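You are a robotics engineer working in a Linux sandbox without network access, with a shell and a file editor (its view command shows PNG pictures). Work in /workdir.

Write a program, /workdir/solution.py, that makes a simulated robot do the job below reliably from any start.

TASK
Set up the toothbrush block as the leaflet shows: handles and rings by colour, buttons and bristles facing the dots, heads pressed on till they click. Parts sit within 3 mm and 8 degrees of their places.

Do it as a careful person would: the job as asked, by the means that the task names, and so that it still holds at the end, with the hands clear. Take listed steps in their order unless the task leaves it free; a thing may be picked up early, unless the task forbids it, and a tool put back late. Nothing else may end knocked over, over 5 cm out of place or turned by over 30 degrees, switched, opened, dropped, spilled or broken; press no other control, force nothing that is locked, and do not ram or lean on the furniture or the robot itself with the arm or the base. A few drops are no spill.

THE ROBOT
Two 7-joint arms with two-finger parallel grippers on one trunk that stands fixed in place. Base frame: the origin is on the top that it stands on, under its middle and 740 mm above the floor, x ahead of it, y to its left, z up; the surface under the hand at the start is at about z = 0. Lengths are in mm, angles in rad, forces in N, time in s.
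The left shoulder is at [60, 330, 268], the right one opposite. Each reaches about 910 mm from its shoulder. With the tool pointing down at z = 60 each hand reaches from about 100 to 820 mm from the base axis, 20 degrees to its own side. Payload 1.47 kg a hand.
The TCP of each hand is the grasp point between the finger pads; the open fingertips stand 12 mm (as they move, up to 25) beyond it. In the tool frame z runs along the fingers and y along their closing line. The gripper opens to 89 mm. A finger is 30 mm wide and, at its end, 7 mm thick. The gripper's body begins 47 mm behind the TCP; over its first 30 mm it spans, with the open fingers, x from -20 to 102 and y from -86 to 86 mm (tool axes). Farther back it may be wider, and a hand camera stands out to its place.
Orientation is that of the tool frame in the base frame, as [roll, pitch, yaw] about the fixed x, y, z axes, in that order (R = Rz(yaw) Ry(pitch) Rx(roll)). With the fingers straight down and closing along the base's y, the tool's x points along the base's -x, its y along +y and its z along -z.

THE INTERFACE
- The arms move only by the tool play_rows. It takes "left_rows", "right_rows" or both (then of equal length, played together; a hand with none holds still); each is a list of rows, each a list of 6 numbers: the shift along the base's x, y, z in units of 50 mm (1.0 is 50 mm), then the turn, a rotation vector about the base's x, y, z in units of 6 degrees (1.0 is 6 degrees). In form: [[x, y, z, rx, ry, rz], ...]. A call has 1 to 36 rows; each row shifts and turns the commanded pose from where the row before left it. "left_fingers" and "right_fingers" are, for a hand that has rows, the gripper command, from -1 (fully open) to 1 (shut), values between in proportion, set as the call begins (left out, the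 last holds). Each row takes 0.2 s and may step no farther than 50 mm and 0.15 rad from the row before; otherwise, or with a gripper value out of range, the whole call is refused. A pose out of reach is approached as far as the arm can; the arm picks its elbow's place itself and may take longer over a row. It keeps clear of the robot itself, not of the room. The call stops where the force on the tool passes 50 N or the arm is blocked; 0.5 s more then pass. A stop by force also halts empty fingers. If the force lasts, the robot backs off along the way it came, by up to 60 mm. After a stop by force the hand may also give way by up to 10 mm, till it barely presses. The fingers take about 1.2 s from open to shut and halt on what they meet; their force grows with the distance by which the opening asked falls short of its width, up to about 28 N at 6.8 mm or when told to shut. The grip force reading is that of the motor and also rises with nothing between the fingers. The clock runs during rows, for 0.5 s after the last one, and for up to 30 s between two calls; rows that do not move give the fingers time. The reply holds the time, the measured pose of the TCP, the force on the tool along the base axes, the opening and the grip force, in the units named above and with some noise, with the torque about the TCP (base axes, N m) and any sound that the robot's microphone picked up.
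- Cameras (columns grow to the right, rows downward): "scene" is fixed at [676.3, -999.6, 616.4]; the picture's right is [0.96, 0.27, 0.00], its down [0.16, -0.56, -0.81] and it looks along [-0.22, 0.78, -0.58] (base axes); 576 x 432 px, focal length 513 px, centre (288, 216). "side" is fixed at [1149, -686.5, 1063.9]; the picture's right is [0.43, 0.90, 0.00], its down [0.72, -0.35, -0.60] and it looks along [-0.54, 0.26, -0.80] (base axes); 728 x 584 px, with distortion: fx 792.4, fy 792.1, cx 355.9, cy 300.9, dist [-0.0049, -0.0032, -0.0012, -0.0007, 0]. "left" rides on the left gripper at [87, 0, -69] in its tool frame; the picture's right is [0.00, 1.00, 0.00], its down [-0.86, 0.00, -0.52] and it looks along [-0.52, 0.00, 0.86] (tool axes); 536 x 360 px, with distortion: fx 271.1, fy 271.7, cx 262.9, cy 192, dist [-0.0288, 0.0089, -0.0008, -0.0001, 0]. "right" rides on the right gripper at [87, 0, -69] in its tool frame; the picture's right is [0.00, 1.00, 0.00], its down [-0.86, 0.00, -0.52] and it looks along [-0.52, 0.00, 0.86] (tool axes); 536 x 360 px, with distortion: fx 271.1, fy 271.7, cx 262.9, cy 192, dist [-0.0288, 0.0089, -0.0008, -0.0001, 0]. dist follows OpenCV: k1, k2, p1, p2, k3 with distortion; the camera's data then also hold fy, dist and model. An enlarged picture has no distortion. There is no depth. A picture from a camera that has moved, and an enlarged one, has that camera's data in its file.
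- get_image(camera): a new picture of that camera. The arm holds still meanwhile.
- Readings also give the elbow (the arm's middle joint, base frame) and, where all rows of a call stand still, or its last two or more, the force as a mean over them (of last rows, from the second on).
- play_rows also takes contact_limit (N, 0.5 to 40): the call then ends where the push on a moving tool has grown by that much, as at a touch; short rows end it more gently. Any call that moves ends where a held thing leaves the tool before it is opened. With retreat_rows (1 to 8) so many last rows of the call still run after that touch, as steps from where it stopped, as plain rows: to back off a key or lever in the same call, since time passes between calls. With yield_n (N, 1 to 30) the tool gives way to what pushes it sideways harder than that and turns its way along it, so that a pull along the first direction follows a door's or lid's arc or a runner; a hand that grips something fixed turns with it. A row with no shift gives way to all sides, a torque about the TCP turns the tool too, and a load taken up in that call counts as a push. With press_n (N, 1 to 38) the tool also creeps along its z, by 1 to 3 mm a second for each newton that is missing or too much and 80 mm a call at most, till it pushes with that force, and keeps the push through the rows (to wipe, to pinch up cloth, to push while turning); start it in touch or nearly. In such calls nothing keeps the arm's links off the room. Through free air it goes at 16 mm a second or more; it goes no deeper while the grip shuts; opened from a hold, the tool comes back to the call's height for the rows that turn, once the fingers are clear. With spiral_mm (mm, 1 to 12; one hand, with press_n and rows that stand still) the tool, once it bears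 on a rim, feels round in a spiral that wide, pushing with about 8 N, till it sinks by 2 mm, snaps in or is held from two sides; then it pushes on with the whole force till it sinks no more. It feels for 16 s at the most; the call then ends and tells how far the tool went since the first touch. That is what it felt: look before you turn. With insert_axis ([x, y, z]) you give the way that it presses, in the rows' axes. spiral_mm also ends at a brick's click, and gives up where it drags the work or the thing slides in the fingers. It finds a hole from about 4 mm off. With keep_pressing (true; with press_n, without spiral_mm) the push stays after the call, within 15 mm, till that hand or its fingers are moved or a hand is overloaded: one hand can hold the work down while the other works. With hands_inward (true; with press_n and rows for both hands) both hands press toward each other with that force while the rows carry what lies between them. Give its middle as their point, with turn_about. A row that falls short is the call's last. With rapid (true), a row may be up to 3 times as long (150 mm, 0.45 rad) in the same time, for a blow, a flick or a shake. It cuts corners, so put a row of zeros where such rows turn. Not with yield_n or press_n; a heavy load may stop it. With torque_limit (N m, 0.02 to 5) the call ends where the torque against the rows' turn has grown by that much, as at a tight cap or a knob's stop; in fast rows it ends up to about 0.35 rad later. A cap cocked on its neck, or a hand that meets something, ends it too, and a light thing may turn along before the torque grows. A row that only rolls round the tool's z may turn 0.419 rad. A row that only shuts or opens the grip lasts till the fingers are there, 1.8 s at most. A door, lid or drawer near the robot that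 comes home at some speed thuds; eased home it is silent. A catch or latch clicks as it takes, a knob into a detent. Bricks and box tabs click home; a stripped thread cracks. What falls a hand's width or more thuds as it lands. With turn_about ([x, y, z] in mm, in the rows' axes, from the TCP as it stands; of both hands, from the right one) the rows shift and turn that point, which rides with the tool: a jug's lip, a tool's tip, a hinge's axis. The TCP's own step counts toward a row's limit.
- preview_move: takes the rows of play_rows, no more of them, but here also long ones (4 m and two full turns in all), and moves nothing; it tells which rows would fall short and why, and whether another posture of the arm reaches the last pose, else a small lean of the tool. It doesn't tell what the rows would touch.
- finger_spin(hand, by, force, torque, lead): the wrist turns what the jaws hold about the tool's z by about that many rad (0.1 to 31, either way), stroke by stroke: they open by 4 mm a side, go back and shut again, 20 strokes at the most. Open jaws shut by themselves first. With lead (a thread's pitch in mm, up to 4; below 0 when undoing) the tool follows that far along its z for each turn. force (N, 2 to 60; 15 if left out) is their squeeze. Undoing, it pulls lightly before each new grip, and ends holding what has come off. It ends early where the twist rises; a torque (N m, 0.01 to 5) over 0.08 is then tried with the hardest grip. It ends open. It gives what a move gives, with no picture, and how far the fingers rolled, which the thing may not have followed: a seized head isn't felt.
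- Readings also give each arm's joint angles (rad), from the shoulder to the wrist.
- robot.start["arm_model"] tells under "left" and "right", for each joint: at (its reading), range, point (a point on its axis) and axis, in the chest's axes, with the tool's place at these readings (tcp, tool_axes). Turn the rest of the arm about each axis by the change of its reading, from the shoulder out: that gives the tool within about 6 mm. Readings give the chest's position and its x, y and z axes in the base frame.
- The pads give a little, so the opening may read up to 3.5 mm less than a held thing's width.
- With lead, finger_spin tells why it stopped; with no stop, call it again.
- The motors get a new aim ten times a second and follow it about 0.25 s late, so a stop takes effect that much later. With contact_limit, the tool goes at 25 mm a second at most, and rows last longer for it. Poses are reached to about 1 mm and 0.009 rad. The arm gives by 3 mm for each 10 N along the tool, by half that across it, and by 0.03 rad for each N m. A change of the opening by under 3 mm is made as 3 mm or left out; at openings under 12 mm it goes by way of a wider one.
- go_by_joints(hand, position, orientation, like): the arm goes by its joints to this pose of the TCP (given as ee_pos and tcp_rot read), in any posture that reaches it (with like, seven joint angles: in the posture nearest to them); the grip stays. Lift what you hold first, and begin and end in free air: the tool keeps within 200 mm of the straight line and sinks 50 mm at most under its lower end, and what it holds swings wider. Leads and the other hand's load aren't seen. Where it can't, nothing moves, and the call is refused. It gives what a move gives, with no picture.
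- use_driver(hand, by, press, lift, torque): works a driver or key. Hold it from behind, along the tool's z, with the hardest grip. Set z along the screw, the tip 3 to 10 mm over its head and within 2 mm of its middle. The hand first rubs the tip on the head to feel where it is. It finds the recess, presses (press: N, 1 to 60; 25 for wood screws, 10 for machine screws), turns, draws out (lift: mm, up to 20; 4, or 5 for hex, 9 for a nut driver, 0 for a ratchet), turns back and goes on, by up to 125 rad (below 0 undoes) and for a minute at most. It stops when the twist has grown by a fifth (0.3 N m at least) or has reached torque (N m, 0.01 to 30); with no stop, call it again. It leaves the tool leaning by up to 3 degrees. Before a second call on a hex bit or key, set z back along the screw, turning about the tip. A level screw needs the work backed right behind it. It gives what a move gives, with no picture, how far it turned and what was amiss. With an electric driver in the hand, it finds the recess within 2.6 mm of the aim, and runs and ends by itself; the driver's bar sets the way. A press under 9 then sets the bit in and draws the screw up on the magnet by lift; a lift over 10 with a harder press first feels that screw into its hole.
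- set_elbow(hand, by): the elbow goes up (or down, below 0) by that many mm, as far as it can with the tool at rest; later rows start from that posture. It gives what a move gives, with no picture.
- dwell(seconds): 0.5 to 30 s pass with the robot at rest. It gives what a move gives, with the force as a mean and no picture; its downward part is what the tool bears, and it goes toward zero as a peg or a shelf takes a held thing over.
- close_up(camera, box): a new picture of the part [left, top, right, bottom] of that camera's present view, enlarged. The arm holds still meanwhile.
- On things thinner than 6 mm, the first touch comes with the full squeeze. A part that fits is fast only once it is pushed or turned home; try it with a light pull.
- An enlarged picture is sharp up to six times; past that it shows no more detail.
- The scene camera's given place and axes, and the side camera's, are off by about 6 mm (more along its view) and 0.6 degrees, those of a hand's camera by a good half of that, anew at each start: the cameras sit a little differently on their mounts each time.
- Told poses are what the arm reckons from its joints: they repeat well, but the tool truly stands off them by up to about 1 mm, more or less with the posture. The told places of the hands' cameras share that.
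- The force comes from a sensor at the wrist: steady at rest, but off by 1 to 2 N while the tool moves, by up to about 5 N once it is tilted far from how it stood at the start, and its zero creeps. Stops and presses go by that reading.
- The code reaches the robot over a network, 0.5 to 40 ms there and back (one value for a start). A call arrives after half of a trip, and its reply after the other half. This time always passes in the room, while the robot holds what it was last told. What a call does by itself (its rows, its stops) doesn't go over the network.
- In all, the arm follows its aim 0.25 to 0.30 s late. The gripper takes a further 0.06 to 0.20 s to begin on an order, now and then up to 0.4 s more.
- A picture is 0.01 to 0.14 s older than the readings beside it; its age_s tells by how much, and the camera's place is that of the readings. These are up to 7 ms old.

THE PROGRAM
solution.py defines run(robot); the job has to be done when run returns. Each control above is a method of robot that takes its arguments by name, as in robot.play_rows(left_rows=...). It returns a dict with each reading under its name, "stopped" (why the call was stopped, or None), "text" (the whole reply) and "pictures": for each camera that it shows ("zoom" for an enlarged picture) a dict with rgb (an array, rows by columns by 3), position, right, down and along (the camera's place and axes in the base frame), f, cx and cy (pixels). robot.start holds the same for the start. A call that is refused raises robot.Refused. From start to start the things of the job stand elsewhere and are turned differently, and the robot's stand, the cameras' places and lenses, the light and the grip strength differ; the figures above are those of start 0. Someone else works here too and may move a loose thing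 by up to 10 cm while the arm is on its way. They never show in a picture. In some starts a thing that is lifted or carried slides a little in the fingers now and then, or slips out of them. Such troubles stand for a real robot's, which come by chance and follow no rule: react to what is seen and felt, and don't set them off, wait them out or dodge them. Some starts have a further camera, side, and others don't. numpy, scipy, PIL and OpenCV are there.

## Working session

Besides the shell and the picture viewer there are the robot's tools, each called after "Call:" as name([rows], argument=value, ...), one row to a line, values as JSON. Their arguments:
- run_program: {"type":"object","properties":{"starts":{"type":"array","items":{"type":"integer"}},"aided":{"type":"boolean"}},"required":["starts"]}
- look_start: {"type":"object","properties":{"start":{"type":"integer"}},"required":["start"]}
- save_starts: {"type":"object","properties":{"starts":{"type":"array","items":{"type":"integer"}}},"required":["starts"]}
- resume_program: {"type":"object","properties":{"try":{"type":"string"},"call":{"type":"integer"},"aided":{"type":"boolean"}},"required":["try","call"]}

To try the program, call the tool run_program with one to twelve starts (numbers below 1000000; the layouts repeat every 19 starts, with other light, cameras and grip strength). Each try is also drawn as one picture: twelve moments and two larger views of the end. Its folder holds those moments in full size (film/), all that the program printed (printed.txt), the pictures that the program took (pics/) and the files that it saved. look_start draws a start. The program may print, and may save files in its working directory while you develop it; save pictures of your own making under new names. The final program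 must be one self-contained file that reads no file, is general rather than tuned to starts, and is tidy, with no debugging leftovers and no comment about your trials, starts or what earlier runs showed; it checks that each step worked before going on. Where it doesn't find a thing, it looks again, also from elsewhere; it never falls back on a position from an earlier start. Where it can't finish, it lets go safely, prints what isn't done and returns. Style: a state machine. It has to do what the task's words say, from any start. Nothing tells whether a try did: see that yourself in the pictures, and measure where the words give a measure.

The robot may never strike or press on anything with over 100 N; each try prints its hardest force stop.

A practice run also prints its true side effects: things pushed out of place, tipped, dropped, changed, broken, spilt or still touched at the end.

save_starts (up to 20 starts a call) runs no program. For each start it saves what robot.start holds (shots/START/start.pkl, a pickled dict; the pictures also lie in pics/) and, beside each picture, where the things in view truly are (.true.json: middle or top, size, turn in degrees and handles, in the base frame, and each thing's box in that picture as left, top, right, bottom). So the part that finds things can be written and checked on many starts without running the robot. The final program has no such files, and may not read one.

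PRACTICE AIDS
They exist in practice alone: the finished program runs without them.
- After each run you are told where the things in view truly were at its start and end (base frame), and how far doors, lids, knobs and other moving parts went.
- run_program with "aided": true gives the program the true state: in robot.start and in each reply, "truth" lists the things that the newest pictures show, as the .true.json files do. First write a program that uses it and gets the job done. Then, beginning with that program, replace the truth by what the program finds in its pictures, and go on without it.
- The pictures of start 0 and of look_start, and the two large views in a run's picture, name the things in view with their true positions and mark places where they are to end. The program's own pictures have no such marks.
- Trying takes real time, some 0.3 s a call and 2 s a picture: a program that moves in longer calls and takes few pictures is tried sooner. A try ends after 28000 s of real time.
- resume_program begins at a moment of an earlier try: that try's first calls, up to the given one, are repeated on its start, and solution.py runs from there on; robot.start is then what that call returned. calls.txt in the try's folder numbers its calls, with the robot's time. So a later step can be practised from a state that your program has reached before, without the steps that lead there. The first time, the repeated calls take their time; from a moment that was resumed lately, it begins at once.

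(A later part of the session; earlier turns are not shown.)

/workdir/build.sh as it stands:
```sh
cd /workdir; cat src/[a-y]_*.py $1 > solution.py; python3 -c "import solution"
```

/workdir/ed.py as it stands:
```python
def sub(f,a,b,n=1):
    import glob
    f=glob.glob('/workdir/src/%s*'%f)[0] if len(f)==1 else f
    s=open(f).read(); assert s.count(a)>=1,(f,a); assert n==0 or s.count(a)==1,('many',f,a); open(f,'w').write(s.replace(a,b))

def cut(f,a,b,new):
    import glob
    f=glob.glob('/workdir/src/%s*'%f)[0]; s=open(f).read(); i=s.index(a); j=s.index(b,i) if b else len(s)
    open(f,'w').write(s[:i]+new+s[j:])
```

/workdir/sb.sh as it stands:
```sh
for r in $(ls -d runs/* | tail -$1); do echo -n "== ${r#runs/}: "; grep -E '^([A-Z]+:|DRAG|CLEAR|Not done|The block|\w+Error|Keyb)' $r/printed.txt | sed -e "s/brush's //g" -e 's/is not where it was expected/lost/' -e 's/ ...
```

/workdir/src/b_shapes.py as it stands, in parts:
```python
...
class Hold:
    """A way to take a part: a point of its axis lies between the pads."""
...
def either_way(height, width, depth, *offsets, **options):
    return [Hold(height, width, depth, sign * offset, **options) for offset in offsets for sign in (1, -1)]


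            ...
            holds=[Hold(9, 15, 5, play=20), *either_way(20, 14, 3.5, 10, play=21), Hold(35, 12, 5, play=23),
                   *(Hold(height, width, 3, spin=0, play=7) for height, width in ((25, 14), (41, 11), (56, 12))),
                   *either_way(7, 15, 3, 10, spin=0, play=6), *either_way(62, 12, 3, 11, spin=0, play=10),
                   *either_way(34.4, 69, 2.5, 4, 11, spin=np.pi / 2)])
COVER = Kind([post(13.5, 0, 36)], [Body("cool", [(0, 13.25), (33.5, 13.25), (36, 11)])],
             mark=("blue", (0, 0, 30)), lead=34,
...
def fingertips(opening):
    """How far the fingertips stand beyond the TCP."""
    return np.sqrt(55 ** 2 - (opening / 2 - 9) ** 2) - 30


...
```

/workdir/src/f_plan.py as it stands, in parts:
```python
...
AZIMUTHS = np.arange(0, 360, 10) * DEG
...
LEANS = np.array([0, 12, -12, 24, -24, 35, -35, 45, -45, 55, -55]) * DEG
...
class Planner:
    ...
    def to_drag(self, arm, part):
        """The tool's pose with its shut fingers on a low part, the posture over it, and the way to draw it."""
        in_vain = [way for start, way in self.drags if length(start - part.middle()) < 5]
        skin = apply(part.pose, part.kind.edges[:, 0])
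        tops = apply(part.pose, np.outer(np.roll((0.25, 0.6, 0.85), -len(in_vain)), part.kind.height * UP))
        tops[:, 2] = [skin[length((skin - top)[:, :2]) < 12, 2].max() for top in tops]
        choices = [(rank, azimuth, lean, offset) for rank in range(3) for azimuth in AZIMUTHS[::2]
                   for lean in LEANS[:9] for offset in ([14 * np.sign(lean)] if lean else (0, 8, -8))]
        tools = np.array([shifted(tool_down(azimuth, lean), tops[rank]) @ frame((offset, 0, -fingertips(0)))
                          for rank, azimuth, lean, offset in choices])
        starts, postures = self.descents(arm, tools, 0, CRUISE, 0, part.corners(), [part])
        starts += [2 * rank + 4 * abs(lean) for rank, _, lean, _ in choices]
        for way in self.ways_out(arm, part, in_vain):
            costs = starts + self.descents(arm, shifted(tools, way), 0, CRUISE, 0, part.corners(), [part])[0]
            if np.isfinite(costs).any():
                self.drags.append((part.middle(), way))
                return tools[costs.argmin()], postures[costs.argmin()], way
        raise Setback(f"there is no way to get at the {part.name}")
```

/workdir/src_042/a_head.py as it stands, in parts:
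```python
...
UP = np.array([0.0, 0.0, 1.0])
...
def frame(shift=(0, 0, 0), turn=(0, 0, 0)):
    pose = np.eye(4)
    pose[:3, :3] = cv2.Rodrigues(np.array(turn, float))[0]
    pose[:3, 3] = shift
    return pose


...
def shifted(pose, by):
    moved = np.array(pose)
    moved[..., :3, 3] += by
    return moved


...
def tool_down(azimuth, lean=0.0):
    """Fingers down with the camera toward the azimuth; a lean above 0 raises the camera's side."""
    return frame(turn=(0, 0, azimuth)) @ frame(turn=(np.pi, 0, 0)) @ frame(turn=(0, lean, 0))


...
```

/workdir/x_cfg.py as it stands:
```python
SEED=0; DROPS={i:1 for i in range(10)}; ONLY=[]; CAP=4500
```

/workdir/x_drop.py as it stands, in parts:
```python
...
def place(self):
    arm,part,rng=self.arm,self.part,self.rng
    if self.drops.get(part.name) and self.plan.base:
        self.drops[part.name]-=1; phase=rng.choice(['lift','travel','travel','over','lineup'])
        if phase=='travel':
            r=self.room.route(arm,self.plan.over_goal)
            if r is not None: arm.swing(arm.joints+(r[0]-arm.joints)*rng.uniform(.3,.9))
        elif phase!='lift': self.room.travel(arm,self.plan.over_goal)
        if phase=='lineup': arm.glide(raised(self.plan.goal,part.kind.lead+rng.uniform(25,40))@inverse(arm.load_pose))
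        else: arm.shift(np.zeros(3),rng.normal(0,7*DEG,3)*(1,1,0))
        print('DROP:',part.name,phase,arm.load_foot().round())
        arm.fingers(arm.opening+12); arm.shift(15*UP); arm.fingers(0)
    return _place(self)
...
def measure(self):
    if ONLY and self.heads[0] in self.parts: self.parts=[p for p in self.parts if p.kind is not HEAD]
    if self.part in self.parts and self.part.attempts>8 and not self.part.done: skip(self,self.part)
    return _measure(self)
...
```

```bash
cd /workdir && cat > e.py <<'E'
from ed import *
cut('f','        choices = [(rank, azimuth, lean, offset)','        starts, postures','''        choices = list(itertools.product(range(3), AZIMUTHS[::2], -LEANS[:9:2], range(4)))
        tools = np.array([shifted(tool_down(azimuth, lean), tops[rank])
                          @ frame((2 if quarter % 2 else 14 if lean else 8, 0, -fingertips(0)), quarter * np.pi / 2 * UP)
                          for rank, azimuth, lean, quarter in choices])
''')
sub('f',"4 * abs(lean) for rank","4 * lean for rank")
E
python3 e.py; sed -i 's/^W=.*/W={4:[3,32,5],2:[1,6,8,14,25,40,41]}/' t67.py
(OMP_NUM_THREADS=1 timeout 570 python3 t67.py 4 > s1.txt 2>&1 & OMP_NUM_THREADS=1 timeout 570 python3 t67.py 2 > s2.txt 2>&1; wait; cat s1.txt s2.txt)
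```

```text
4 3 [-79.  11.  36.][359. 251.  36.]D35/101 l7/116/21.0_l20/37/8.1 ok 22s
4 32 [-48.  49.   6.][ 331. -148.    6.]D35/78 r7/80/16.1_l20/57/10.2_r20/37/12.8>r9/0/1.6 ok 42s
4 5 [-70.  -6.  36.][ 252. -357.   36.]D35/-96 r62/80/17.6_r20/37/7.9 ok 22s
2 1 [370. 104.   3.][ 110. -271.    3.]D35/-175 D35/163 r4/35/5.8 ok 7s
2 6 [-114.  -34.   33.][ 260. -111.   33.]D45/-118 r4/0/4.9 ok 5s
2 8 [-106.  -33.   33.][ 536. -289.   33.]D45/-88 r4/12/3.7 ok 3s
2 14 [-109.   52.    3.][ 441. -177.    3.]D35/85 r4/0/2.8 ok 4s
2 25 [-31. -22.  33.][ 322. -168.   33.]D45/-73 r4/24/5.6 ok 4s
2 40 [-84.  57.   3.][ 427. -249.    3.]D0/101 r4/0/2.7 ok 4s
2 41 [-107.  -53.    3.][310. 301.   3.]there is no way to get at the teal ring 4s
```

```bash
cd /workdir && sed -n '/^def freedom/,$p' src/c_vision.py | sed -n '1,/^def standing/p'
```

```text
def freedom(shifts, turns=()):
    """Ways in which a pose may be off, as rows of shift and turn, each as long as that error is likely to be."""
    return np.array([(*shift, 0, 0, 0) for shift in shifts] + [(0, 0, 0, *turn) for turn in turns], float)


ON_TABLE = freedom([(10, 0, 0), (0, 10, 0), (0, 0, 0.3)], [(0, 0, 0.1)])
TIPPING = freedom([(10, 0, 0), (0, 10, 0), (0, 0, 0.3)], 0.1 * np.eye(3))
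ANY_WAY = freedom(10 * np.eye(3), 0.15 * np.eye(3))
WOBBLE = (1, 1, 4)      # by how much one view may disagree with the others, along its camera's axes


def nudged(pose, change, pivot):
    return frame(pivot + change[:3], change[3:]) @ frame(-pivot) @ pose


def grid(reach, step):
    """Level shifts that fill a square."""
    counts = np.arange(-round(reach / step), round(reach / step) + 1) * step
    return np.array([(x, y, 0.0) for x in counts for y in counts])


def outlines(thing, pose, views, blockers, most=400, biases=None):
    """A thing's outline in each view.  A bias is the shift by which one view disagrees with the others."""
    middle, radius = apply(pose, UP * thing.kind.height / 2), np.hypot(thing.kind.height / 2, thing.kind.radius)
    return [Outline(thing, shifted(pose, bias), view, view.in_front(blockers, middle, radius), most)
            for view, bias in zip(views, np.zeros((len(views), 3)) if biases is None else biases)]


def slide(thing, pose, views, blockers, reach):
    """The best pose among level shifts, from coarse to fine."""
    while reach > 1.2:
        step = max(reach / 7, 0.5)
        shifts = grid(reach, step)
        support = np.hstack([line.support(step, shifts) for line in outlines(thing, pose, views, blockers, 150)])
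        worth = support.sum(1) / max(support.shape[1], 1) - 0.02 * length(shifts) / reach
        pose, reach = shifted(pose, shifts[worth.argmax()]), 1.5 * step
    return pose


def fit(thing, pose, views, blockers=(), ways=ON_TABLE, reach=8.0, slacks=(2, 1.4, 1, 0.7, 0.45, 0.3)):
    """The better of the fits from the pose that is expected and from the likeliest one within reach."""
    likeliest = slide(thing, pose, views, blockers, reach)
    starts = [likeliest] + [pose] * bool(length((likeliest - pose)[:3, 3]) > 1)
    return best_founded(refine(thing, start, views, blockers, ways, slacks) for start in starts)


def refine(thing, pose, views, blockers, ways, slacks):
    """Draws a thing's outline onto the edges in the views.  Of several views, each may be a little off."""
    wobbles = np.array([(view.pose[:3, :3] * WOBBLE).T for view in views]) * (len(views) > 1)
    used = np.zeros(len(ways) + 3 * len(views))

    def drawn():
        return outlines(thing, pose, views, blockers, biases=(used[len(ways):].reshape(-1, 1, 3) @ wobbles)[:, 0])

    for slack in slacks:
        lines, pivot = drawn(), apply(pose, UP * thing.kind.height / 2)
        slopes = np.hstack([np.vstack([line.slopes(ways, pivot) for line in lines]),
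                            block_diag(*(line.slopes(freedom(wobble), pivot) for line, wobble in zip(lines, wobbles)))])
        offsets, clear = np.hstack([line.offsets(slack) for line in lines])
        spread = np.hstack([np.full(len(line.points), max(0.6, 0.3 * slack * line.scale)) for line in lines])
        change = np.zeros(len(used))
        for widen in (3, 2, 1, 1):
            weighted = slopes.T * 0.15 * clear / (1 + ((offsets - slopes @ change) / (widen * spread)) ** 2) ** 2
            change = np.linalg.solve(weighted @ slopes + np.eye(len(used)), weighted @ offsets - used)
        used += change
        pose = nudged(pose, change[:len(ways)] @ ways, pivot)
    return judge(pose, drawn())


def judge(pose, lines):
    sharp = np.array([line.hits() @ line.bounding for line in lines])
    counts = np.array([line.bounding.sum() for line in lines])
    painted = sum(np.maximum(line.support(1.0), line.support(2.6))[0] @ line.bounding for line in lines)
    count = max(counts.sum(), 12)
    return Fit(pose, sharp.sum() / count, painted / count, max(line.share for line in lines),
               1.4 * sharp.sum() + 0.6 * painted - 0.9 * counts.sum(), ((sharp + 3) / (counts + 3)).min())


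def fit_held(part, views, blockers, felt):
    """Fits a part between the pads.  It may have slid along its axis, unless its height has just been felt."""
    (ahead, across, _), axis = views[0].tool[:3, :3].T, part.pose[:3, 2]
    sliding = unit(np.cross(across, axis)) if felt else 3 * axis
    ways = freedom([sliding, across], [0.01 * across, 0.003 * ahead, 0.004 * axis])

    def agreement(seen):
        lines = outlines(part, seen.pose, views, blockers)
        telling = np.hstack([np.abs(line.slopes(ways[:1], 0)[:, 0]) / line.scale for line in lines])
        return (np.hstack([line.hits() for line in lines]) @ telling / max(telling.sum(), 1)
                + 0.5 * seen.worth - 0.015 * min(length((seen.pose - part.pose)[:3, 3]), 12))

    pinched = np.append(across, 0) @ part.pose * (1, 1, 1, 0)
    squeeze = np.eye(4) - part.kind.give * np.outer(pinched, pinched)
    slips = [slip for slip in range(-30, 7, 2) if abs(slip) <= (0 if felt else part.kind.height / 3 - 1)]
    fits = [fit(part, shifted(part.pose, slip * axis) @ squeeze, views, blockers, ways, 0) for slip in slips]
    best = max(fits, key=agreement)
    return replace(best, pose=best.pose @ inverse(squeeze))


def attitudes(kind, pose, leaning):
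    """Poses of a part that a coarse look cannot tell from this one."""
    middle = apply(pose, UP * kind.height / 2)
    if kind is RING:
        tilts = range(18, 91, 18) if middle[2] < 2 * BLOCK_TOP else ()
        tips = [np.zeros(3)] + [tip for tilt in tilts for tip in circle(tilt * DEG, 0, 6 + tilt // 6)]
        return [frame(middle, tip) @ frame(-UP * kind.height / 2) for tip in tips]
    spins = [spun(pose, turn) for turn in np.arange(0, kind.period or DEG, 9 * DEG)]
    tips = circle(9 * DEG, 0, 8) @ pose[:3, :3].T if leaning else ()
    righted = [frame(middle - UP * kind.height / 2)] * (kind is COVER)
    return spins + righted + [nudged(pose, np.hstack([np.zeros(3), tip]), middle) for tip in tips]


def likely_attitudes(thing, pose, views, blockers, shifts, slack):
    """The first attitude and up to three unlike ones that the pictures bear out best, each with its best shift."""
    poses = np.array(attitudes(thing.kind, pose, leaning=len(views) > 1))
    counts = np.zeros((len(poses), len(shifts)))
    for row, turned in zip(counts, poses):
        for line in outlines(thing, turned, views, blockers):
            row += (line.support(slack, shifts) - 0.3) @ line.bounding
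    chosen = []
    for index in np.argsort(-counts.max(1)):
        if all(length(turn_between(poses[other], poses[index])) > 25 * DEG for other in chosen):
            chosen.append(index)
    return [shifted(poses[index], shifts[counts[index].argmax()]) for index in {0, *chosen[:3]}]


def recognise(thing, pose, views, blockers=(), ways=ON_TABLE, reach=10.0, expected=()):
    """Fits a part whose attitude is not yet known.  With several views, it may lie anywhere along the first one."""
    middle = apply(pose, UP * thing.kind.height / 2)
    blockers = [solid for solid in blockers if solid.distance(middle) > 0]
    wide = grid(reach, 2)
    if len(views) > 1:
        wide = np.vstack([grid(2, 2) + way * unit(middle - views[0].eye) for way in np.arange(-reach, reach + 1, 2)])
    fits = [fit(thing, start, views, blockers, ways, 4) for start in (pose, *expected)]
    for shifts, slack in ((wide, 2.0), (grid(1, 1), 1.0)):
        starts = likely_attitudes(thing, pose, views, blockers, shifts, slack)
        fits += [fit(thing, start, views, blockers, ways, 0) for start in starts]
        pose = best_founded(fits).pose
    if thing.kind in (COVER, BEAKER) and pose[2, 3] < SHOULDER:
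        reverse = fit(thing, end_for_end(thing.kind, pose), views, blockers, ways, 0)
        if thing.kind is BEAKER or abs(pose[2, 2]) < 0.7:
            fits.append(reverse)
        elif top_coolness(pose, views) < -0.1:
            return reverse
    return best_founded(fits)


def end_for_end(kind, pose):
    return pose @ frame(UP * kind.height, (np.pi, 0, 0))


def top_coolness(pose, views):
    """How much cooler a cover's top looks than its foot.  Less of the table shows through its closed end."""
    ends = apply(pose, [circle(6, z, 16) for z in (0, COVER.height)])
    return np.diff([np.median(view.paints[(*view.spots(view.project(ends)), PAINTS.index("cool"))], axis=1)
                    for view in views]).mean()


def find_button(handle, view, blockers):
    """How clearly and squarely one view shows a handle's button (up to 1), and the handle's pose turned to match."""
    ways = freedom(5 * view.pose[:3, :2].T, [*(0.02 * np.eye(3)), 0.1 * handle.pose[:3, 2]])
    pose = fit(handle, handle.pose, [view], blockers, ways[:-1], 0).pose
    square = spun(pose, azimuth_of(apply(inverse(pose), view.eye)) + np.pi / 2)

    def clearness(askew):
        line, = outlines(handle, spun(square, askew), [view], blockers, 2000)
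        rim = line.bounding & (line.owners == HANDLE.pieces.index(BUTTON))
        return line.support(1.2)[0] @ rim / max(rim.sum(), 16)

    askew = max(np.arange(-72, 73, 6) * DEG, key=clearness)
    pose = fit(handle, spun(square, askew), [view], blockers, ways, 0).pose
    return clearness(askew) * np.cos(askew), spun(handle.pose, yaw_of(inverse(handle.pose) @ pose))


def search(thing, view, stances, blockers=(), most=3):
    """The likeliest poses of a thing in a whole picture.  A stance is a pose at the origin that it may have.

    An outline counts for more the better it is borne out on all of its sides, and for less
    where a thing behind it may be what the picture shows.
    """
    kind, tile = thing.kind, 100.0
    cells = grid(tile / 2, kind.grain)
    tiles = grid(9 * tile, tile)
    tiles = tiles[(tiles[:, 0] >= -tile) & view.frames(view.project(tiles + UP * kind.height / 2), -60)]
    marked = view.paints[..., thing.paint(kind.mark[0])] > 0.5
    found = []
    for middle in tiles:
        spots, backed = {}, {}
        for stance in stances:
            mark = apply(stance, kind.mark[1])
            if (height := round(mark[2])) not in spots:
                pixels = view.project(middle + cells + UP * height)
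                spots[height] = shifts = cells[marked[view.spots(pixels)] & view.frames(pixels)]
                if len(shifts):
                    rays = middle + shifts + UP * height - view.eye
                    seen, free = view.sees(view.eye + [rays, rays * view.eye[2] / (view.eye[2] - height)], blockers)
                    spots[height], backed[height] = shifts[seen], ~free[seen]
            if len(shifts := spots[height]):
                pose = shifted(stance, middle - mark * (1, 1, 0))
                line = Outline(thing, pose, view, most=70)
                sides = np.maximum(line.normals @ circle(1, 0, 8)[:, :2].T, 0) ** 2 * line.bounding[:, None]
                support = line.support(0.8 * kind.grain, shifts) @ sides / np.maximum(sides.sum(0), 2)
                support = (support.mean(1) + support.min(1)) / 2 - 0.15 * backed[height]
                found.append((support.max(), shifted(pose, shifts[support.argmax()])))
    best, ends = [], [kind.mark[1], (0, 0, 0)]
    for support, pose in sorted(found, key=lambda entry: -entry[0]):
        if support > 0.22 and all(length(apply(pose - other, ends)).max() > 20 for _, other in best):
            best.append((support, pose))
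            if len(best) == most:
                break
    return best


def triangulate(part, near, views, blockers):
    """Fits a long part with the same paint at both ends, however it leans, near a place on the table; or gives None."""
    kind, found = part.kind, []
    bare = [(view.paints[..., part.paint(kind.mark[0])] < 0.5).astype(np.uint8) for view in views]
    maps = [cv2.distanceTransform(mask, cv2.DIST_L2, 3) / view.scale(near) for view, mask in zip(views, bare)]

    def painted(points, within):
        return np.array([off[view.spots(view.project(points))] <= within for view, off in zip(views, maps)])

    spots = (near + grid(220, 4) + np.arange(2, 200, 4)[:, None, None] * UP).reshape(-1, 3)
    spots = spots[painted(spots, 2 * (kind is TUBE)).sum(0) > 1]
    votes = np.where(painted(spots, 2 * (kind is TUBE)), 1, -9) * [view.sees(spots, blockers) for view in views]
    spots = spots[votes.sum(0) > 1]
    for tilt in np.arange(0, 180, 6) * DEG:
        for tip in circle(tilt, 0, 1 + int(60 * np.sin(tilt))):
            stance = frame(turn=tip) @ frame(np.negative(kind.mark[1]))
            feet = spots + apply(stance, 15 * UP)
            marks = spots[(painted(feet, 10).sum(0) > 1) & (feet[:, 2] > 5)]
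            for spin in np.arange(0, np.pi, np.pi / (6 if kind is TUBE else 1)) if len(marks) else ():
                pose, shifts = shifted(spun(stance, spin), marks.mean(0)), marks - marks.mean(0)
                counts = sum((line.support(4, shifts) - 0.22) @ line.bounding * line.share
                             for line in outlines(part, pose, views, blockers, 80))
                found.append((counts.max(), shifted(pose, shifts[counts.argmax()])))
    return best_founded(fit(part, pose, views, blockers, ANY_WAY, 0, (9, 7, 5, 4, 3, 2, 1.4, 1))
                        for _, pose in sorted(found, key=lambda entry: -entry[0])[:24])


def standing(kind):
```

```bash
cd /workdir && cat > e.py <<'E'
from ed import *
cut('b',"                   *(Hold(height, width, 3, spin=0","COVER = Kind","""                   Hold(25, 14, 3, spin=0, play=7), Hold(39, 11, 3, spin=0, play=7),
                   *either_way(7, 15, 3, 10, spin=0, play=6), *either_way(34.4, 69, 2.5, 4, 11, spin=np.pi / 2),
                   *either_way(61, 12, 3, 3, 11, spin=0, play=11)])
""")
E
python3 e.py; echo 'SEED=1; DROPS={2:1,3:1,4:2,5:2,6:1,7:1,8:1}; ONLY=[]; CAP=6000' > x_cfg.py
sed -i "s/rng.choice(\['lift','travel','travel','over','lineup'\])/rng.choice(['lift','lift','travel','travel','over'])/" x_drop.py
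sed -i 's/attempts>8 and/attempts>12 and/' x_drop.py
sh build.sh "x_dev.py x_cfg.py x_drop.py"; awk 'length>120' src/*.py
```

```text
                          @ frame((2 if quarter % 2 else 14 if lean else 8, 0, -fingertips(0)), quarter * np.pi / 2 * UP)
```

Call:
run_program(starts=[54,55,56,60,61,63], aided=true)

```text
start 54: the program ran to its end; ended at 2713 s after 1497 calls; force stops 0; side effects: none; picture: runs/045_start54/film.png
truly, at the start (base frame, mm): toothbrush block middle [428.0, -243.0, 15.0], turned -47.0 degrees; teal toothbrush handle middle [229.0, -249.0, 79.0], turned -48.0 degrees; teal marker ring middle [480.0, -523.0, 3.0], turned -93.0 degrees; brush cover middle [271.0, -345.0, 18.0], turned -2.0 degrees; pink toothbrush handle middle [142.0, -156.0, 79.0], turned -49.0 degrees; pink marker ring middle [710.0, -592.0, 3.0], turned 67.0 degrees; brush cover middle [520.0, -218.0, 18.0], turned -56.0 degrees; rinsing beaker middle [646.0, -432.0, 43.0], turned 24.0 degrees; mint toothpaste tube middle [248.0, -41.0, 65.0], turned -173.0 degrees; brush head middle [505.0, -421.0, 44.0], turned -75.0 degrees; brush head middle [541.0, -457.0, 44.0], turned -10.0 degrees; leaflet middle [670.0, -97.0, 133.0], turned -55.0 degrees
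truly, at the end (base frame, mm):

start 55: the program ran to its end; ended at 4257 s after 1910 calls; force stops 0; side effects: none; picture: runs/045_start55/film.png
truly, at the start (base frame, mm): toothbrush block middle [328.0, -269.0, 15.0], turned 29.0 degrees; teal toothbrush handle middle [142.0, -245.0, 79.0], turned -51.0 degrees; teal marker ring middle [446.0, -533.0, 3.0], turned 9.0 degrees; brush cover middle [397.0, -453.0, 18.0], turned -9.0 degrees; pink toothbrush handle middle [174.0, -91.0, 79.0], turned -74.0 degrees; pink marker ring middle [671.0, -509.0, 3.0], turned 47.0 degrees; brush cover middle [647.0, -243.0, 18.0], turned 27.0 degrees; rinsing beaker middle [738.0, -397.0, 43.0], turned -173.0 degrees; mint toothpaste tube middle [92.0, 71.0, 65.0], turned -126.0 degrees; brush head middle [470.0, -456.0, 44.0], turned -75.0 degrees; brush head middle [506.0, -492.0, 44.0], turned -10.0 degrees; leaflet middle [507.0, -23.0, 133.0], turned -36.0 degrees
truly, at the end (base frame, mm): toothbrush block middle [328.0, -269.0, 15.0], turned 29.0 degrees; teal toothbrush handle middle [508.0, -328.0, 79.0], turned 4.0 degrees; teal marker ring middle [508.0, -328.0, 135.0], turned 124.0 degrees; brush cover middle [407.0, -452.0, 18.0], turned -12.0 degrees; pink toothbrush handle middle [296.0, -287.0, 86.0], turned 31.0 degrees; pink marker ring middle [296.0, -288.0, 142.0], turned -4.0 degrees; brush cover middle [647.0, -243.0, 18.0], turned 27.0 degrees; rinsing beaker middle [738.0, -397.0, 43.0], turned -173.0 degrees; mint toothpaste tube middle [92.0, 71.0, 65.0], turned -126.0 degrees; brush head middle [508.0, -329.0, 173.0], turned 2.0 degrees; brush head middle [405.0, -288.0, 26.0], turned -59.0 degrees; leaflet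 middle [507.0, -23.0, 133.0], turned -36.0 degrees

start 56: the program ran to its end; ended at 3295 s after 1888 calls; force stops 0; side effects: ts cover2 on the floor; picture: runs/045_start56/film.png
truly, at the start (base frame, mm): toothbrush block middle [290.0, -219.0, 15.0], turned 4.0 degrees; teal toothbrush handle middle [259.0, 21.0, 79.0], turned -6.0 degrees; teal marker ring middle [556.0, -318.0, 3.0], turned -80.0 degrees; brush cover middle [424.0, -503.0, 18.0], turned 169.0 degrees; pink toothbrush handle middle [87.0, -134.0, 79.0], turned -46.0 degrees; pink marker ring middle [655.0, -511.0, 3.0], turned -124.0 degrees; brush cover middle [689.0, -318.0, 18.0], turned 107.0 degrees; rinsing beaker middle [486.0, -609.0, 43.0], turned -170.0 degrees; mint toothpaste tube middle [126.0, 23.0, 65.0], turned 143.0 degrees; brush head middle [434.0, -350.0, 44.0], turned -75.0 degrees; brush head middle [470.0, -386.0, 44.0], turned -10.0 degrees; leaflet middle [552.0, -84.0, 133.0], turned -44.0 degrees
truly, at the end (base frame, mm): toothbrush block middle [290.0, -219.0, 15.0], turned 4.0 degrees; teal toothbrush handle middle [192.0, -226.0, 86.0], turned 6.0 degrees; teal marker ring middle [192.0, -226.0, 142.0], turned 79.0 degrees; brush cover middle [254.0, -221.0, 198.0], turned -103.0 degrees; pink toothbrush handle middle [254.0, -221.0, 86.0], turned 5.0 degrees; pink marker ring middle [255.0, -221.0, 142.0], turned 63.0 degrees; brush cover middle [1570.0, -762.0, -727.0], turned -129.0 degrees; rinsing beaker middle [377.0, -212.0, 50.0], turned -129.0 degrees; mint toothpaste tube middle [312.0, -217.0, 72.0], turned 0.0 degrees; brush head middle [254.0, -222.0, 179.0], turned 5.0 degrees; brush head middle [140.0,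 -335.0, 7.0], turned 29.0 degrees; leaflet middle [552.0, -84.0, 133.0], turned -44.0 degrees

start 60: the program ran to its end; ended at 4512 s after 2488 calls; force stops 0; side effects: none; picture: runs/045_start60/film.png
truly, at the start (base frame, mm): toothbrush block middle [319.0, 182.0, 15.0], turned -112.0 degrees; teal toothbrush handle middle [193.0, 241.0, 79.0], turned -64.0 degrees; teal marker ring middle [90.0, -165.0, 3.0], turned -118.0 degrees; brush cover middle [436.0, -113.0, 18.0], turned -118.0 degrees; pink toothbrush handle middle [227.0, 396.0, 79.0], turned -112.0 degrees; pink marker ring middle [100.0, -214.0, 3.0], turned 7.0 degrees; brush cover middle [322.0, -311.0, 18.0], turned 176.0 degrees; rinsing beaker middle [157.0, 43.0, 43.0], turned 35.0 degrees; mint toothpaste tube middle [241.0, 455.0, 65.0], turned -104.0 degrees; brush head middle [209.0, -55.0, 44.0], turned -120.0 degrees; brush head middle [209.0, -105.0, 44.0], turned -55.0 degrees; leaflet middle [554.0, 268.0, 133.0], turned -88.0 degrees
truly, at the end (base frame, mm): toothbrush block middle [319.0, 182.0, 15.0], turned -112.0 degrees; teal toothbrush handle middle [356.0, 272.0, 86.0], turned -116.0 degrees; teal marker ring middle [65.0, -36.0, 9.0], turned -75.0 degrees; brush cover middle [436.0, -113.0, 18.0], turned -118.0 degrees; pink toothbrush handle middle [333.0, 215.0, 86.0], turned -112.0 degrees; pink marker ring middle [333.0, 216.0, 142.0], turned 175.0 degrees; brush cover middle [357.0, 272.0, 198.0], turned 133.0 degrees; rinsing beaker middle [286.0, 101.0, 50.0], turned -18.0 degrees; mint toothpaste tube middle [311.0, 161.0, 72.0], turned -111.0 degrees; brush head middle [332.0, 215.0, 179.0], turned -112.0 degrees;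 brush head middle [355.0, 273.0, 179.0], turned -114.0 degrees; leaflet middle [555.0, 268.0, 133.0], turned -88.0 degrees

start 61: the program ran to its end; ended at 3226 s after 1568 calls; force stops 0; side effects: none; picture: runs/045_start61/film.png
truly, at the start (base frame, mm): toothbrush block middle [348.0, 162.0, 15.0], turned 167.0 degrees; teal toothbrush handle middle [421.0, 325.0, 79.0], turned -98.0 degrees; teal marker ring middle [70.0, 189.0, 3.0], turned 128.0 degrees; brush cover middle [184.0, -7.0, 18.0], turned -149.0 degrees; pink toothbrush handle middle [526.0, 268.0, 79.0], turned -159.0 degrees; pink marker ring middle [121.0, -45.0, 3.0], turned -65.0 degrees; brush cover middle [281.0, -11.0, 18.0], turned 94.0 degrees; rinsing beaker middle [108.0, -129.0, 43.0], turned 15.0 degrees; mint toothpaste tube middle [300.0, 428.0, 65.0], turned 30.0 degrees; brush head middle [180.0, 96.0, 44.0], turned -165.0 degrees; brush head middle [144.0, 60.0, 44.0], turned -100.0 degrees; leaflet middle [555.0, -2.0, 133.0], turned -137.0 degrees
truly, at the end (base frame, mm): toothbrush block middle [348.0, 163.0, 15.0], turned 167.0 degrees; teal toothbrush handle middle [444.0, 140.0, 86.0], turned 166.0 degrees; teal marker ring middle [444.0, 140.0, 142.0], turned 19.0 degrees; brush cover middle [382.0, 154.0, 198.0], turned 142.0 degrees; pink toothbrush handle middle [383.0, 154.0, 86.0], turned 165.0 degrees; pink marker ring middle [382.0, 154.0, 142.0], turned -129.0 degrees; brush cover middle [443.0, 140.0, 198.0], turned 47.0 degrees; rinsing beaker middle [262.0, 182.0, 50.0], turned -98.0 degrees; mint toothpaste tube middle [327.0, 168.0, 72.0], turned -13.0 degrees; brush head middle [383.0, 155.0, 179.0], turned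 167.0 degrees; brush head middle [444.0, 141.0, 179.0], turned 166.0 degrees; leaflet middle [555.0, -2.0, 133.0], turned -137.0 degrees

start 63: the program ran to its end; ended at 2277 s after 1228 calls; force stops 0; side effects: none; picture: runs/045_start63/film.png
truly, at the start (base frame, mm): toothbrush block middle [358.0, -178.0, 15.0], turned -51.0 degrees; teal toothbrush handle middle [134.0, -93.0, 79.0], turned -49.0 degrees; teal marker ring middle [397.0, -438.0, 3.0], turned 35.0 degrees; brush cover middle [640.0, -344.0, 18.0], turned 106.0 degrees; pink toothbrush handle middle [129.0, -184.0, 79.0], turned -67.0 degrees; pink marker ring middle [620.0, -433.0, 3.0], turned -25.0 degrees; brush cover middle [485.0, -172.0, 18.0], turned -156.0 degrees; rinsing beaker middle [552.0, -249.0, 43.0], turned -163.0 degrees; mint toothpaste tube middle [207.0, -41.0, 65.0], turned -68.0 degrees; brush head middle [470.0, -385.0, 44.0], turned -75.0 degrees; brush head middle [506.0, -421.0, 44.0], turned -10.0 degrees; leaflet middle [573.0, 19.0, 133.0], turned -34.0 degrees
truly, at the end (base frame, mm): toothbrush block middle [358.0, -178.0, 15.0], turned -51.0 degrees; teal toothbrush handle middle [296.0, -101.0, 86.0], turned -51.0 degrees; teal marker ring middle [296.0, -101.0, 142.0], turned 99.0 degrees; brush cover middle [335.0, -150.0, 198.0], turned 52.0 degrees; pink toothbrush handle middle [335.0, -150.0, 86.0], turned -54.0 degrees; pink marker ring middle [336.0, -149.0, 142.0], turned -27.0 degrees; brush cover middle [296.0, -101.0, 199.0], turned 76.0 degrees; rinsing beaker middle [414.0, -247.0, 50.0], turned 133.0 degrees; mint toothpaste tube middle [372.0, -195.0, 72.0], turned -51.0 degrees; brush head middle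 [295.0, -102.0, 180.0], turned -51.0 degrees; brush head middle [335.0, -151.0, 179.0], turned -53.0 degrees; leaflet middle [573.0, 19.0, 133.0], turned -34.0 degrees
```

```bash
cd /workdir; sh sb.sh 6
```

```text
== 045_start54: DROP: teal ring lift |PLACE: teal ring lost|PICK: pink ring lost|DROP: pink ring travel |PLACE: pink ring lost|CLEAR pink ring #301 628s|DRAG pink ring #301 628s|DRAG: there is no way to get at the pink ring|CLEAR pink ring #324 666s|DRAG pink ring #324 666s|DRAG: there is no way to get at the pink ring|CLEAR pink ring #349 709s|DRAG pink ring #349 709s|DRAG: there is no way to get at the pink ring|CLEAR pink ring #376 749s|DRAG pink ring #376 749s|DRAG: there is no way to get at the pink ring|CLEAR pink ring #401 788s|DRAG pink ring #401 789s|DRAG: there is no way to get at the pink ring|CLEAR pink ring #428 833s|DRAG pink ring #428 833s|DRAG: there is no way to get at the pink ring|CLEAR pink ring #453 870s|DRAG pink ring #453 870s|DRAG: there is no way to get at the pink ring|CLEAR pink ring #480 914s|DRAG pink ring #480 914s|DRAG: there is no way to get at the pink ring|CLEAR pink ring #506 963s|DRAG pink ring #506 963s|DRAG: there is no way to get at the pink ring|CLEAR pink ring #533 1005s|DRAG pink ring #533 1005s|DRAG: there is no way to get at the pink ring|CLEAR pink ring #558 1045s|DRAG pink ring #558 1045s|DRAG: there is no way to get at the pink ring|SKIP: pink ring|DROP: teal head travel |PLACE: teal head lost|DROP: teal head lift |PLACE: teal head lost|MEASURE: pink head lost|DROP: pink head over |PLACE: pink head lost|MEASURE: pink head lost|DROP: pink head lift |PLACE: pink head lost|DROP: teal cover travel |PLACE: teal cover lost|DROP: pink cover travel |PLACE: pink cover lost|DROP: tube lift |PLACE: tube lost|The block is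 set up.|
== 045_start55: DROP: teal ring over |PLACE: teal ring lost|MEASURE: teal ring lost|DROP: pink ring travel |PLACE: pink ring lost|DROP: teal head travel |PLACE: teal head lost|DROP: teal head over |PLACE: right hand did not get to its goal (stopped in row 1 (right hand): the force on the|MEASURE: teal ring lost|MEASURE: teal handle lost|PICK: right hand did not get to its goal (stopped in row 15 (right hand): the force on the|SKIP: teal ring|SKIP: teal head|SKIP: teal cover|SURVEY: not found: teal ring, teal head|9 PICK: right hand did not get to its goal (stopped in row 15 (right hand): the force on the|SKIP: teal handle|DROP: pink head lift |PLACE: pink head lost|MEASURE: pink head lost|KeyboardInterrupt: dev cap|
== 045_start56: DROP: teal ring lift |PLACE: teal ring lost|DROP: pink ring travel |PLACE: pink ring lost|DROP: teal head lift |PLACE: teal head lost|DROP: teal head travel |PLACE: teal head lost|CLEAR teal head #461 1022s|DRAG teal head #461 1022s|DRAG: right arm finds no clear way|CLEAR teal head #493 1068s|DRAG teal head #493 1068s|DRAG: right arm finds no clear way|CLEAR teal head #527 1112s|DRAG teal head #527 1112s|DRAG: right arm finds no clear way|CLEAR teal head #561 1163s|DRAG teal head #561 1163s|DRAG: right arm finds no clear way|CLEAR teal head #595 1213s|DRAG teal head #595 1213s|DRAG: right arm finds no clear way|CLEAR teal head #629 1265s|DRAG teal head #629 1265s|DRAG: right arm finds no clear way|CLEAR teal head #663 1313s|DRAG teal head #663 1313s|DRAG: right arm finds no clear way|CLEAR teal head #697 1358s|DRAG teal head #697 1358s|DRAG: right arm finds no clear way|CLEAR teal head #731 1407s|DRAG teal head #731 1407s|DRAG: right arm finds no clear way|SKIP: teal head|SKIP: teal cover|DROP: pink head lift |PLACE: pink head lost|DROP: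 pink head travel |PLACE: pink head lost|DROP: pink cover lift |PLACE: pink cover lost|PICK: right hand did not get to its goal (stopped in row 4 (right hand): the force on the |PICK: right hand did not get to its goal (stopped in row 5 (right hand): the force on the |2 PICK: right hand did not get to its goal (stopped in row 8 (right hand): the force on the |MEASURE: pink cover lost|PICK: pink cover lost|DROP: tube travel |PLACE: tube lost|PLACE: tube does not go into its seat|PICK: tube lost|The block is set up.|
== 045_start60: DROP: teal ring travel |PLACE: teal ring lost|CLEAR teal ring #207 485s|DRAG teal ring #207 485s|DRAG: there is no way to get at the teal ring|CLEAR teal ring #248 545s|DRAG teal ring #248 545s|DRAG: there is no way to get at the teal ring|CLEAR teal ring #289 599s|DRAG teal ring #289 599s|DRAG: there is no way to get at the teal ring|CLEAR teal ring #330 655s|DRAG teal ring #330 655s|DRAG: there is no way to get at the teal ring|CLEAR teal ring #371 711s|DRAG teal ring #371 711s|DRAG: there is no way to get at the teal ring|CLEAR teal ring #412 766s|DRAG teal ring #412 766s|DRAG: there is no way to get at the teal ring|CLEAR teal ring #453 822s|DRAG teal ring #453 822s|DRAG: there is no way to get at the teal ring|CLEAR teal ring #494 877s|DRAG teal ring #494 877s|DRAG: there is no way to get at the teal ring|CLEAR teal ring #535 932s|DRAG teal ring #535 932s|DRAG: there is no way to get at the teal ring|CLEAR teal ring #576 991s|DRAG teal ring #576 991s|DRAG: there is no way to get at the teal ring|CLEAR teal ring #617 1046s|DRAG teal ring #617 1046s|DRAG: there is no way to get at the teal ring|CLEAR teal ring #658 1100s|DRAG teal ring #658 1100s|DRAG: there is no way to get at the teal ring|SKIP: teal ring|DROP: pink ring lift |PLACE: pink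 ring lost|4 PICK: left arm finds no clear way|DROP: teal head over |PLACE: teal head does not go into its seat|3 PLACE: teal head lost|DROP: teal head over |PLACE: teal head lost|MEASURE: teal head lost|DROP: pink head travel |PLACE: pink head lost|PICK: pink head lost|DROP: pink head lift |PLACE: pink head lost|SKIP: pink head|SKIP: pink cover|DROP: teal cover over |PLACE: teal cover lost|DROP: tube travel |PLACE: tube lost|CLEAR tube #2304 4383s|DRAG tube #2304 4383s|CLEAR tube #2319 4415s|DRAG tube #2319 4415s|CLEAR tube #2334 4444s|DRAG tube #2334 4444s|CLEAR tube #2349 4474s|DRAG tube #2349 4474s|CLEAR tube #2364 4503s|DRAG tube #2364 4503s|The block is set up.|
== 045_start61: DROP: teal ring travel |PLACE: teal ring lost|DROP: pink ring travel |PLACE: pink ring lost|DROP: teal head travel |PLACE: teal head lost|DROP: teal head travel |PLACE: teal head lost|DROP: pink head travel |PLACE: pink head lost|DROP: pink head over |PLACE: pink head lost|MEASURE: pink head lost|PICK: teal cover lost|DROP: teal cover over |PLACE: teal cover lost|DROP: pink cover travel |PLACE: pink cover lost|PICK: left hand did not get to its goal (stopped in row 6 (left hand): the held thing left|DROP: tube over |PLACE: tube lost|The block is set up.|
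== 045_start63: PICK: teal ring lost|DROP: teal ring over |PLACE: teal ring lost|DROP: pink ring lift |PLACE: pink ring lost|DROP: teal head travel |PLACE: teal head lost|DROP: teal head lift |PLACE: teal head lost|PLACE: pink head lost|DROP: pink head travel |PLACE: pink head lost|DROP: teal cover lift |PLACE: teal cover lost|DROP: pink cover over |PLACE: pink cover lost|MEASURE: pink cover lost|DROP: tube travel |PLACE: tube lost|The block is set up.|
```

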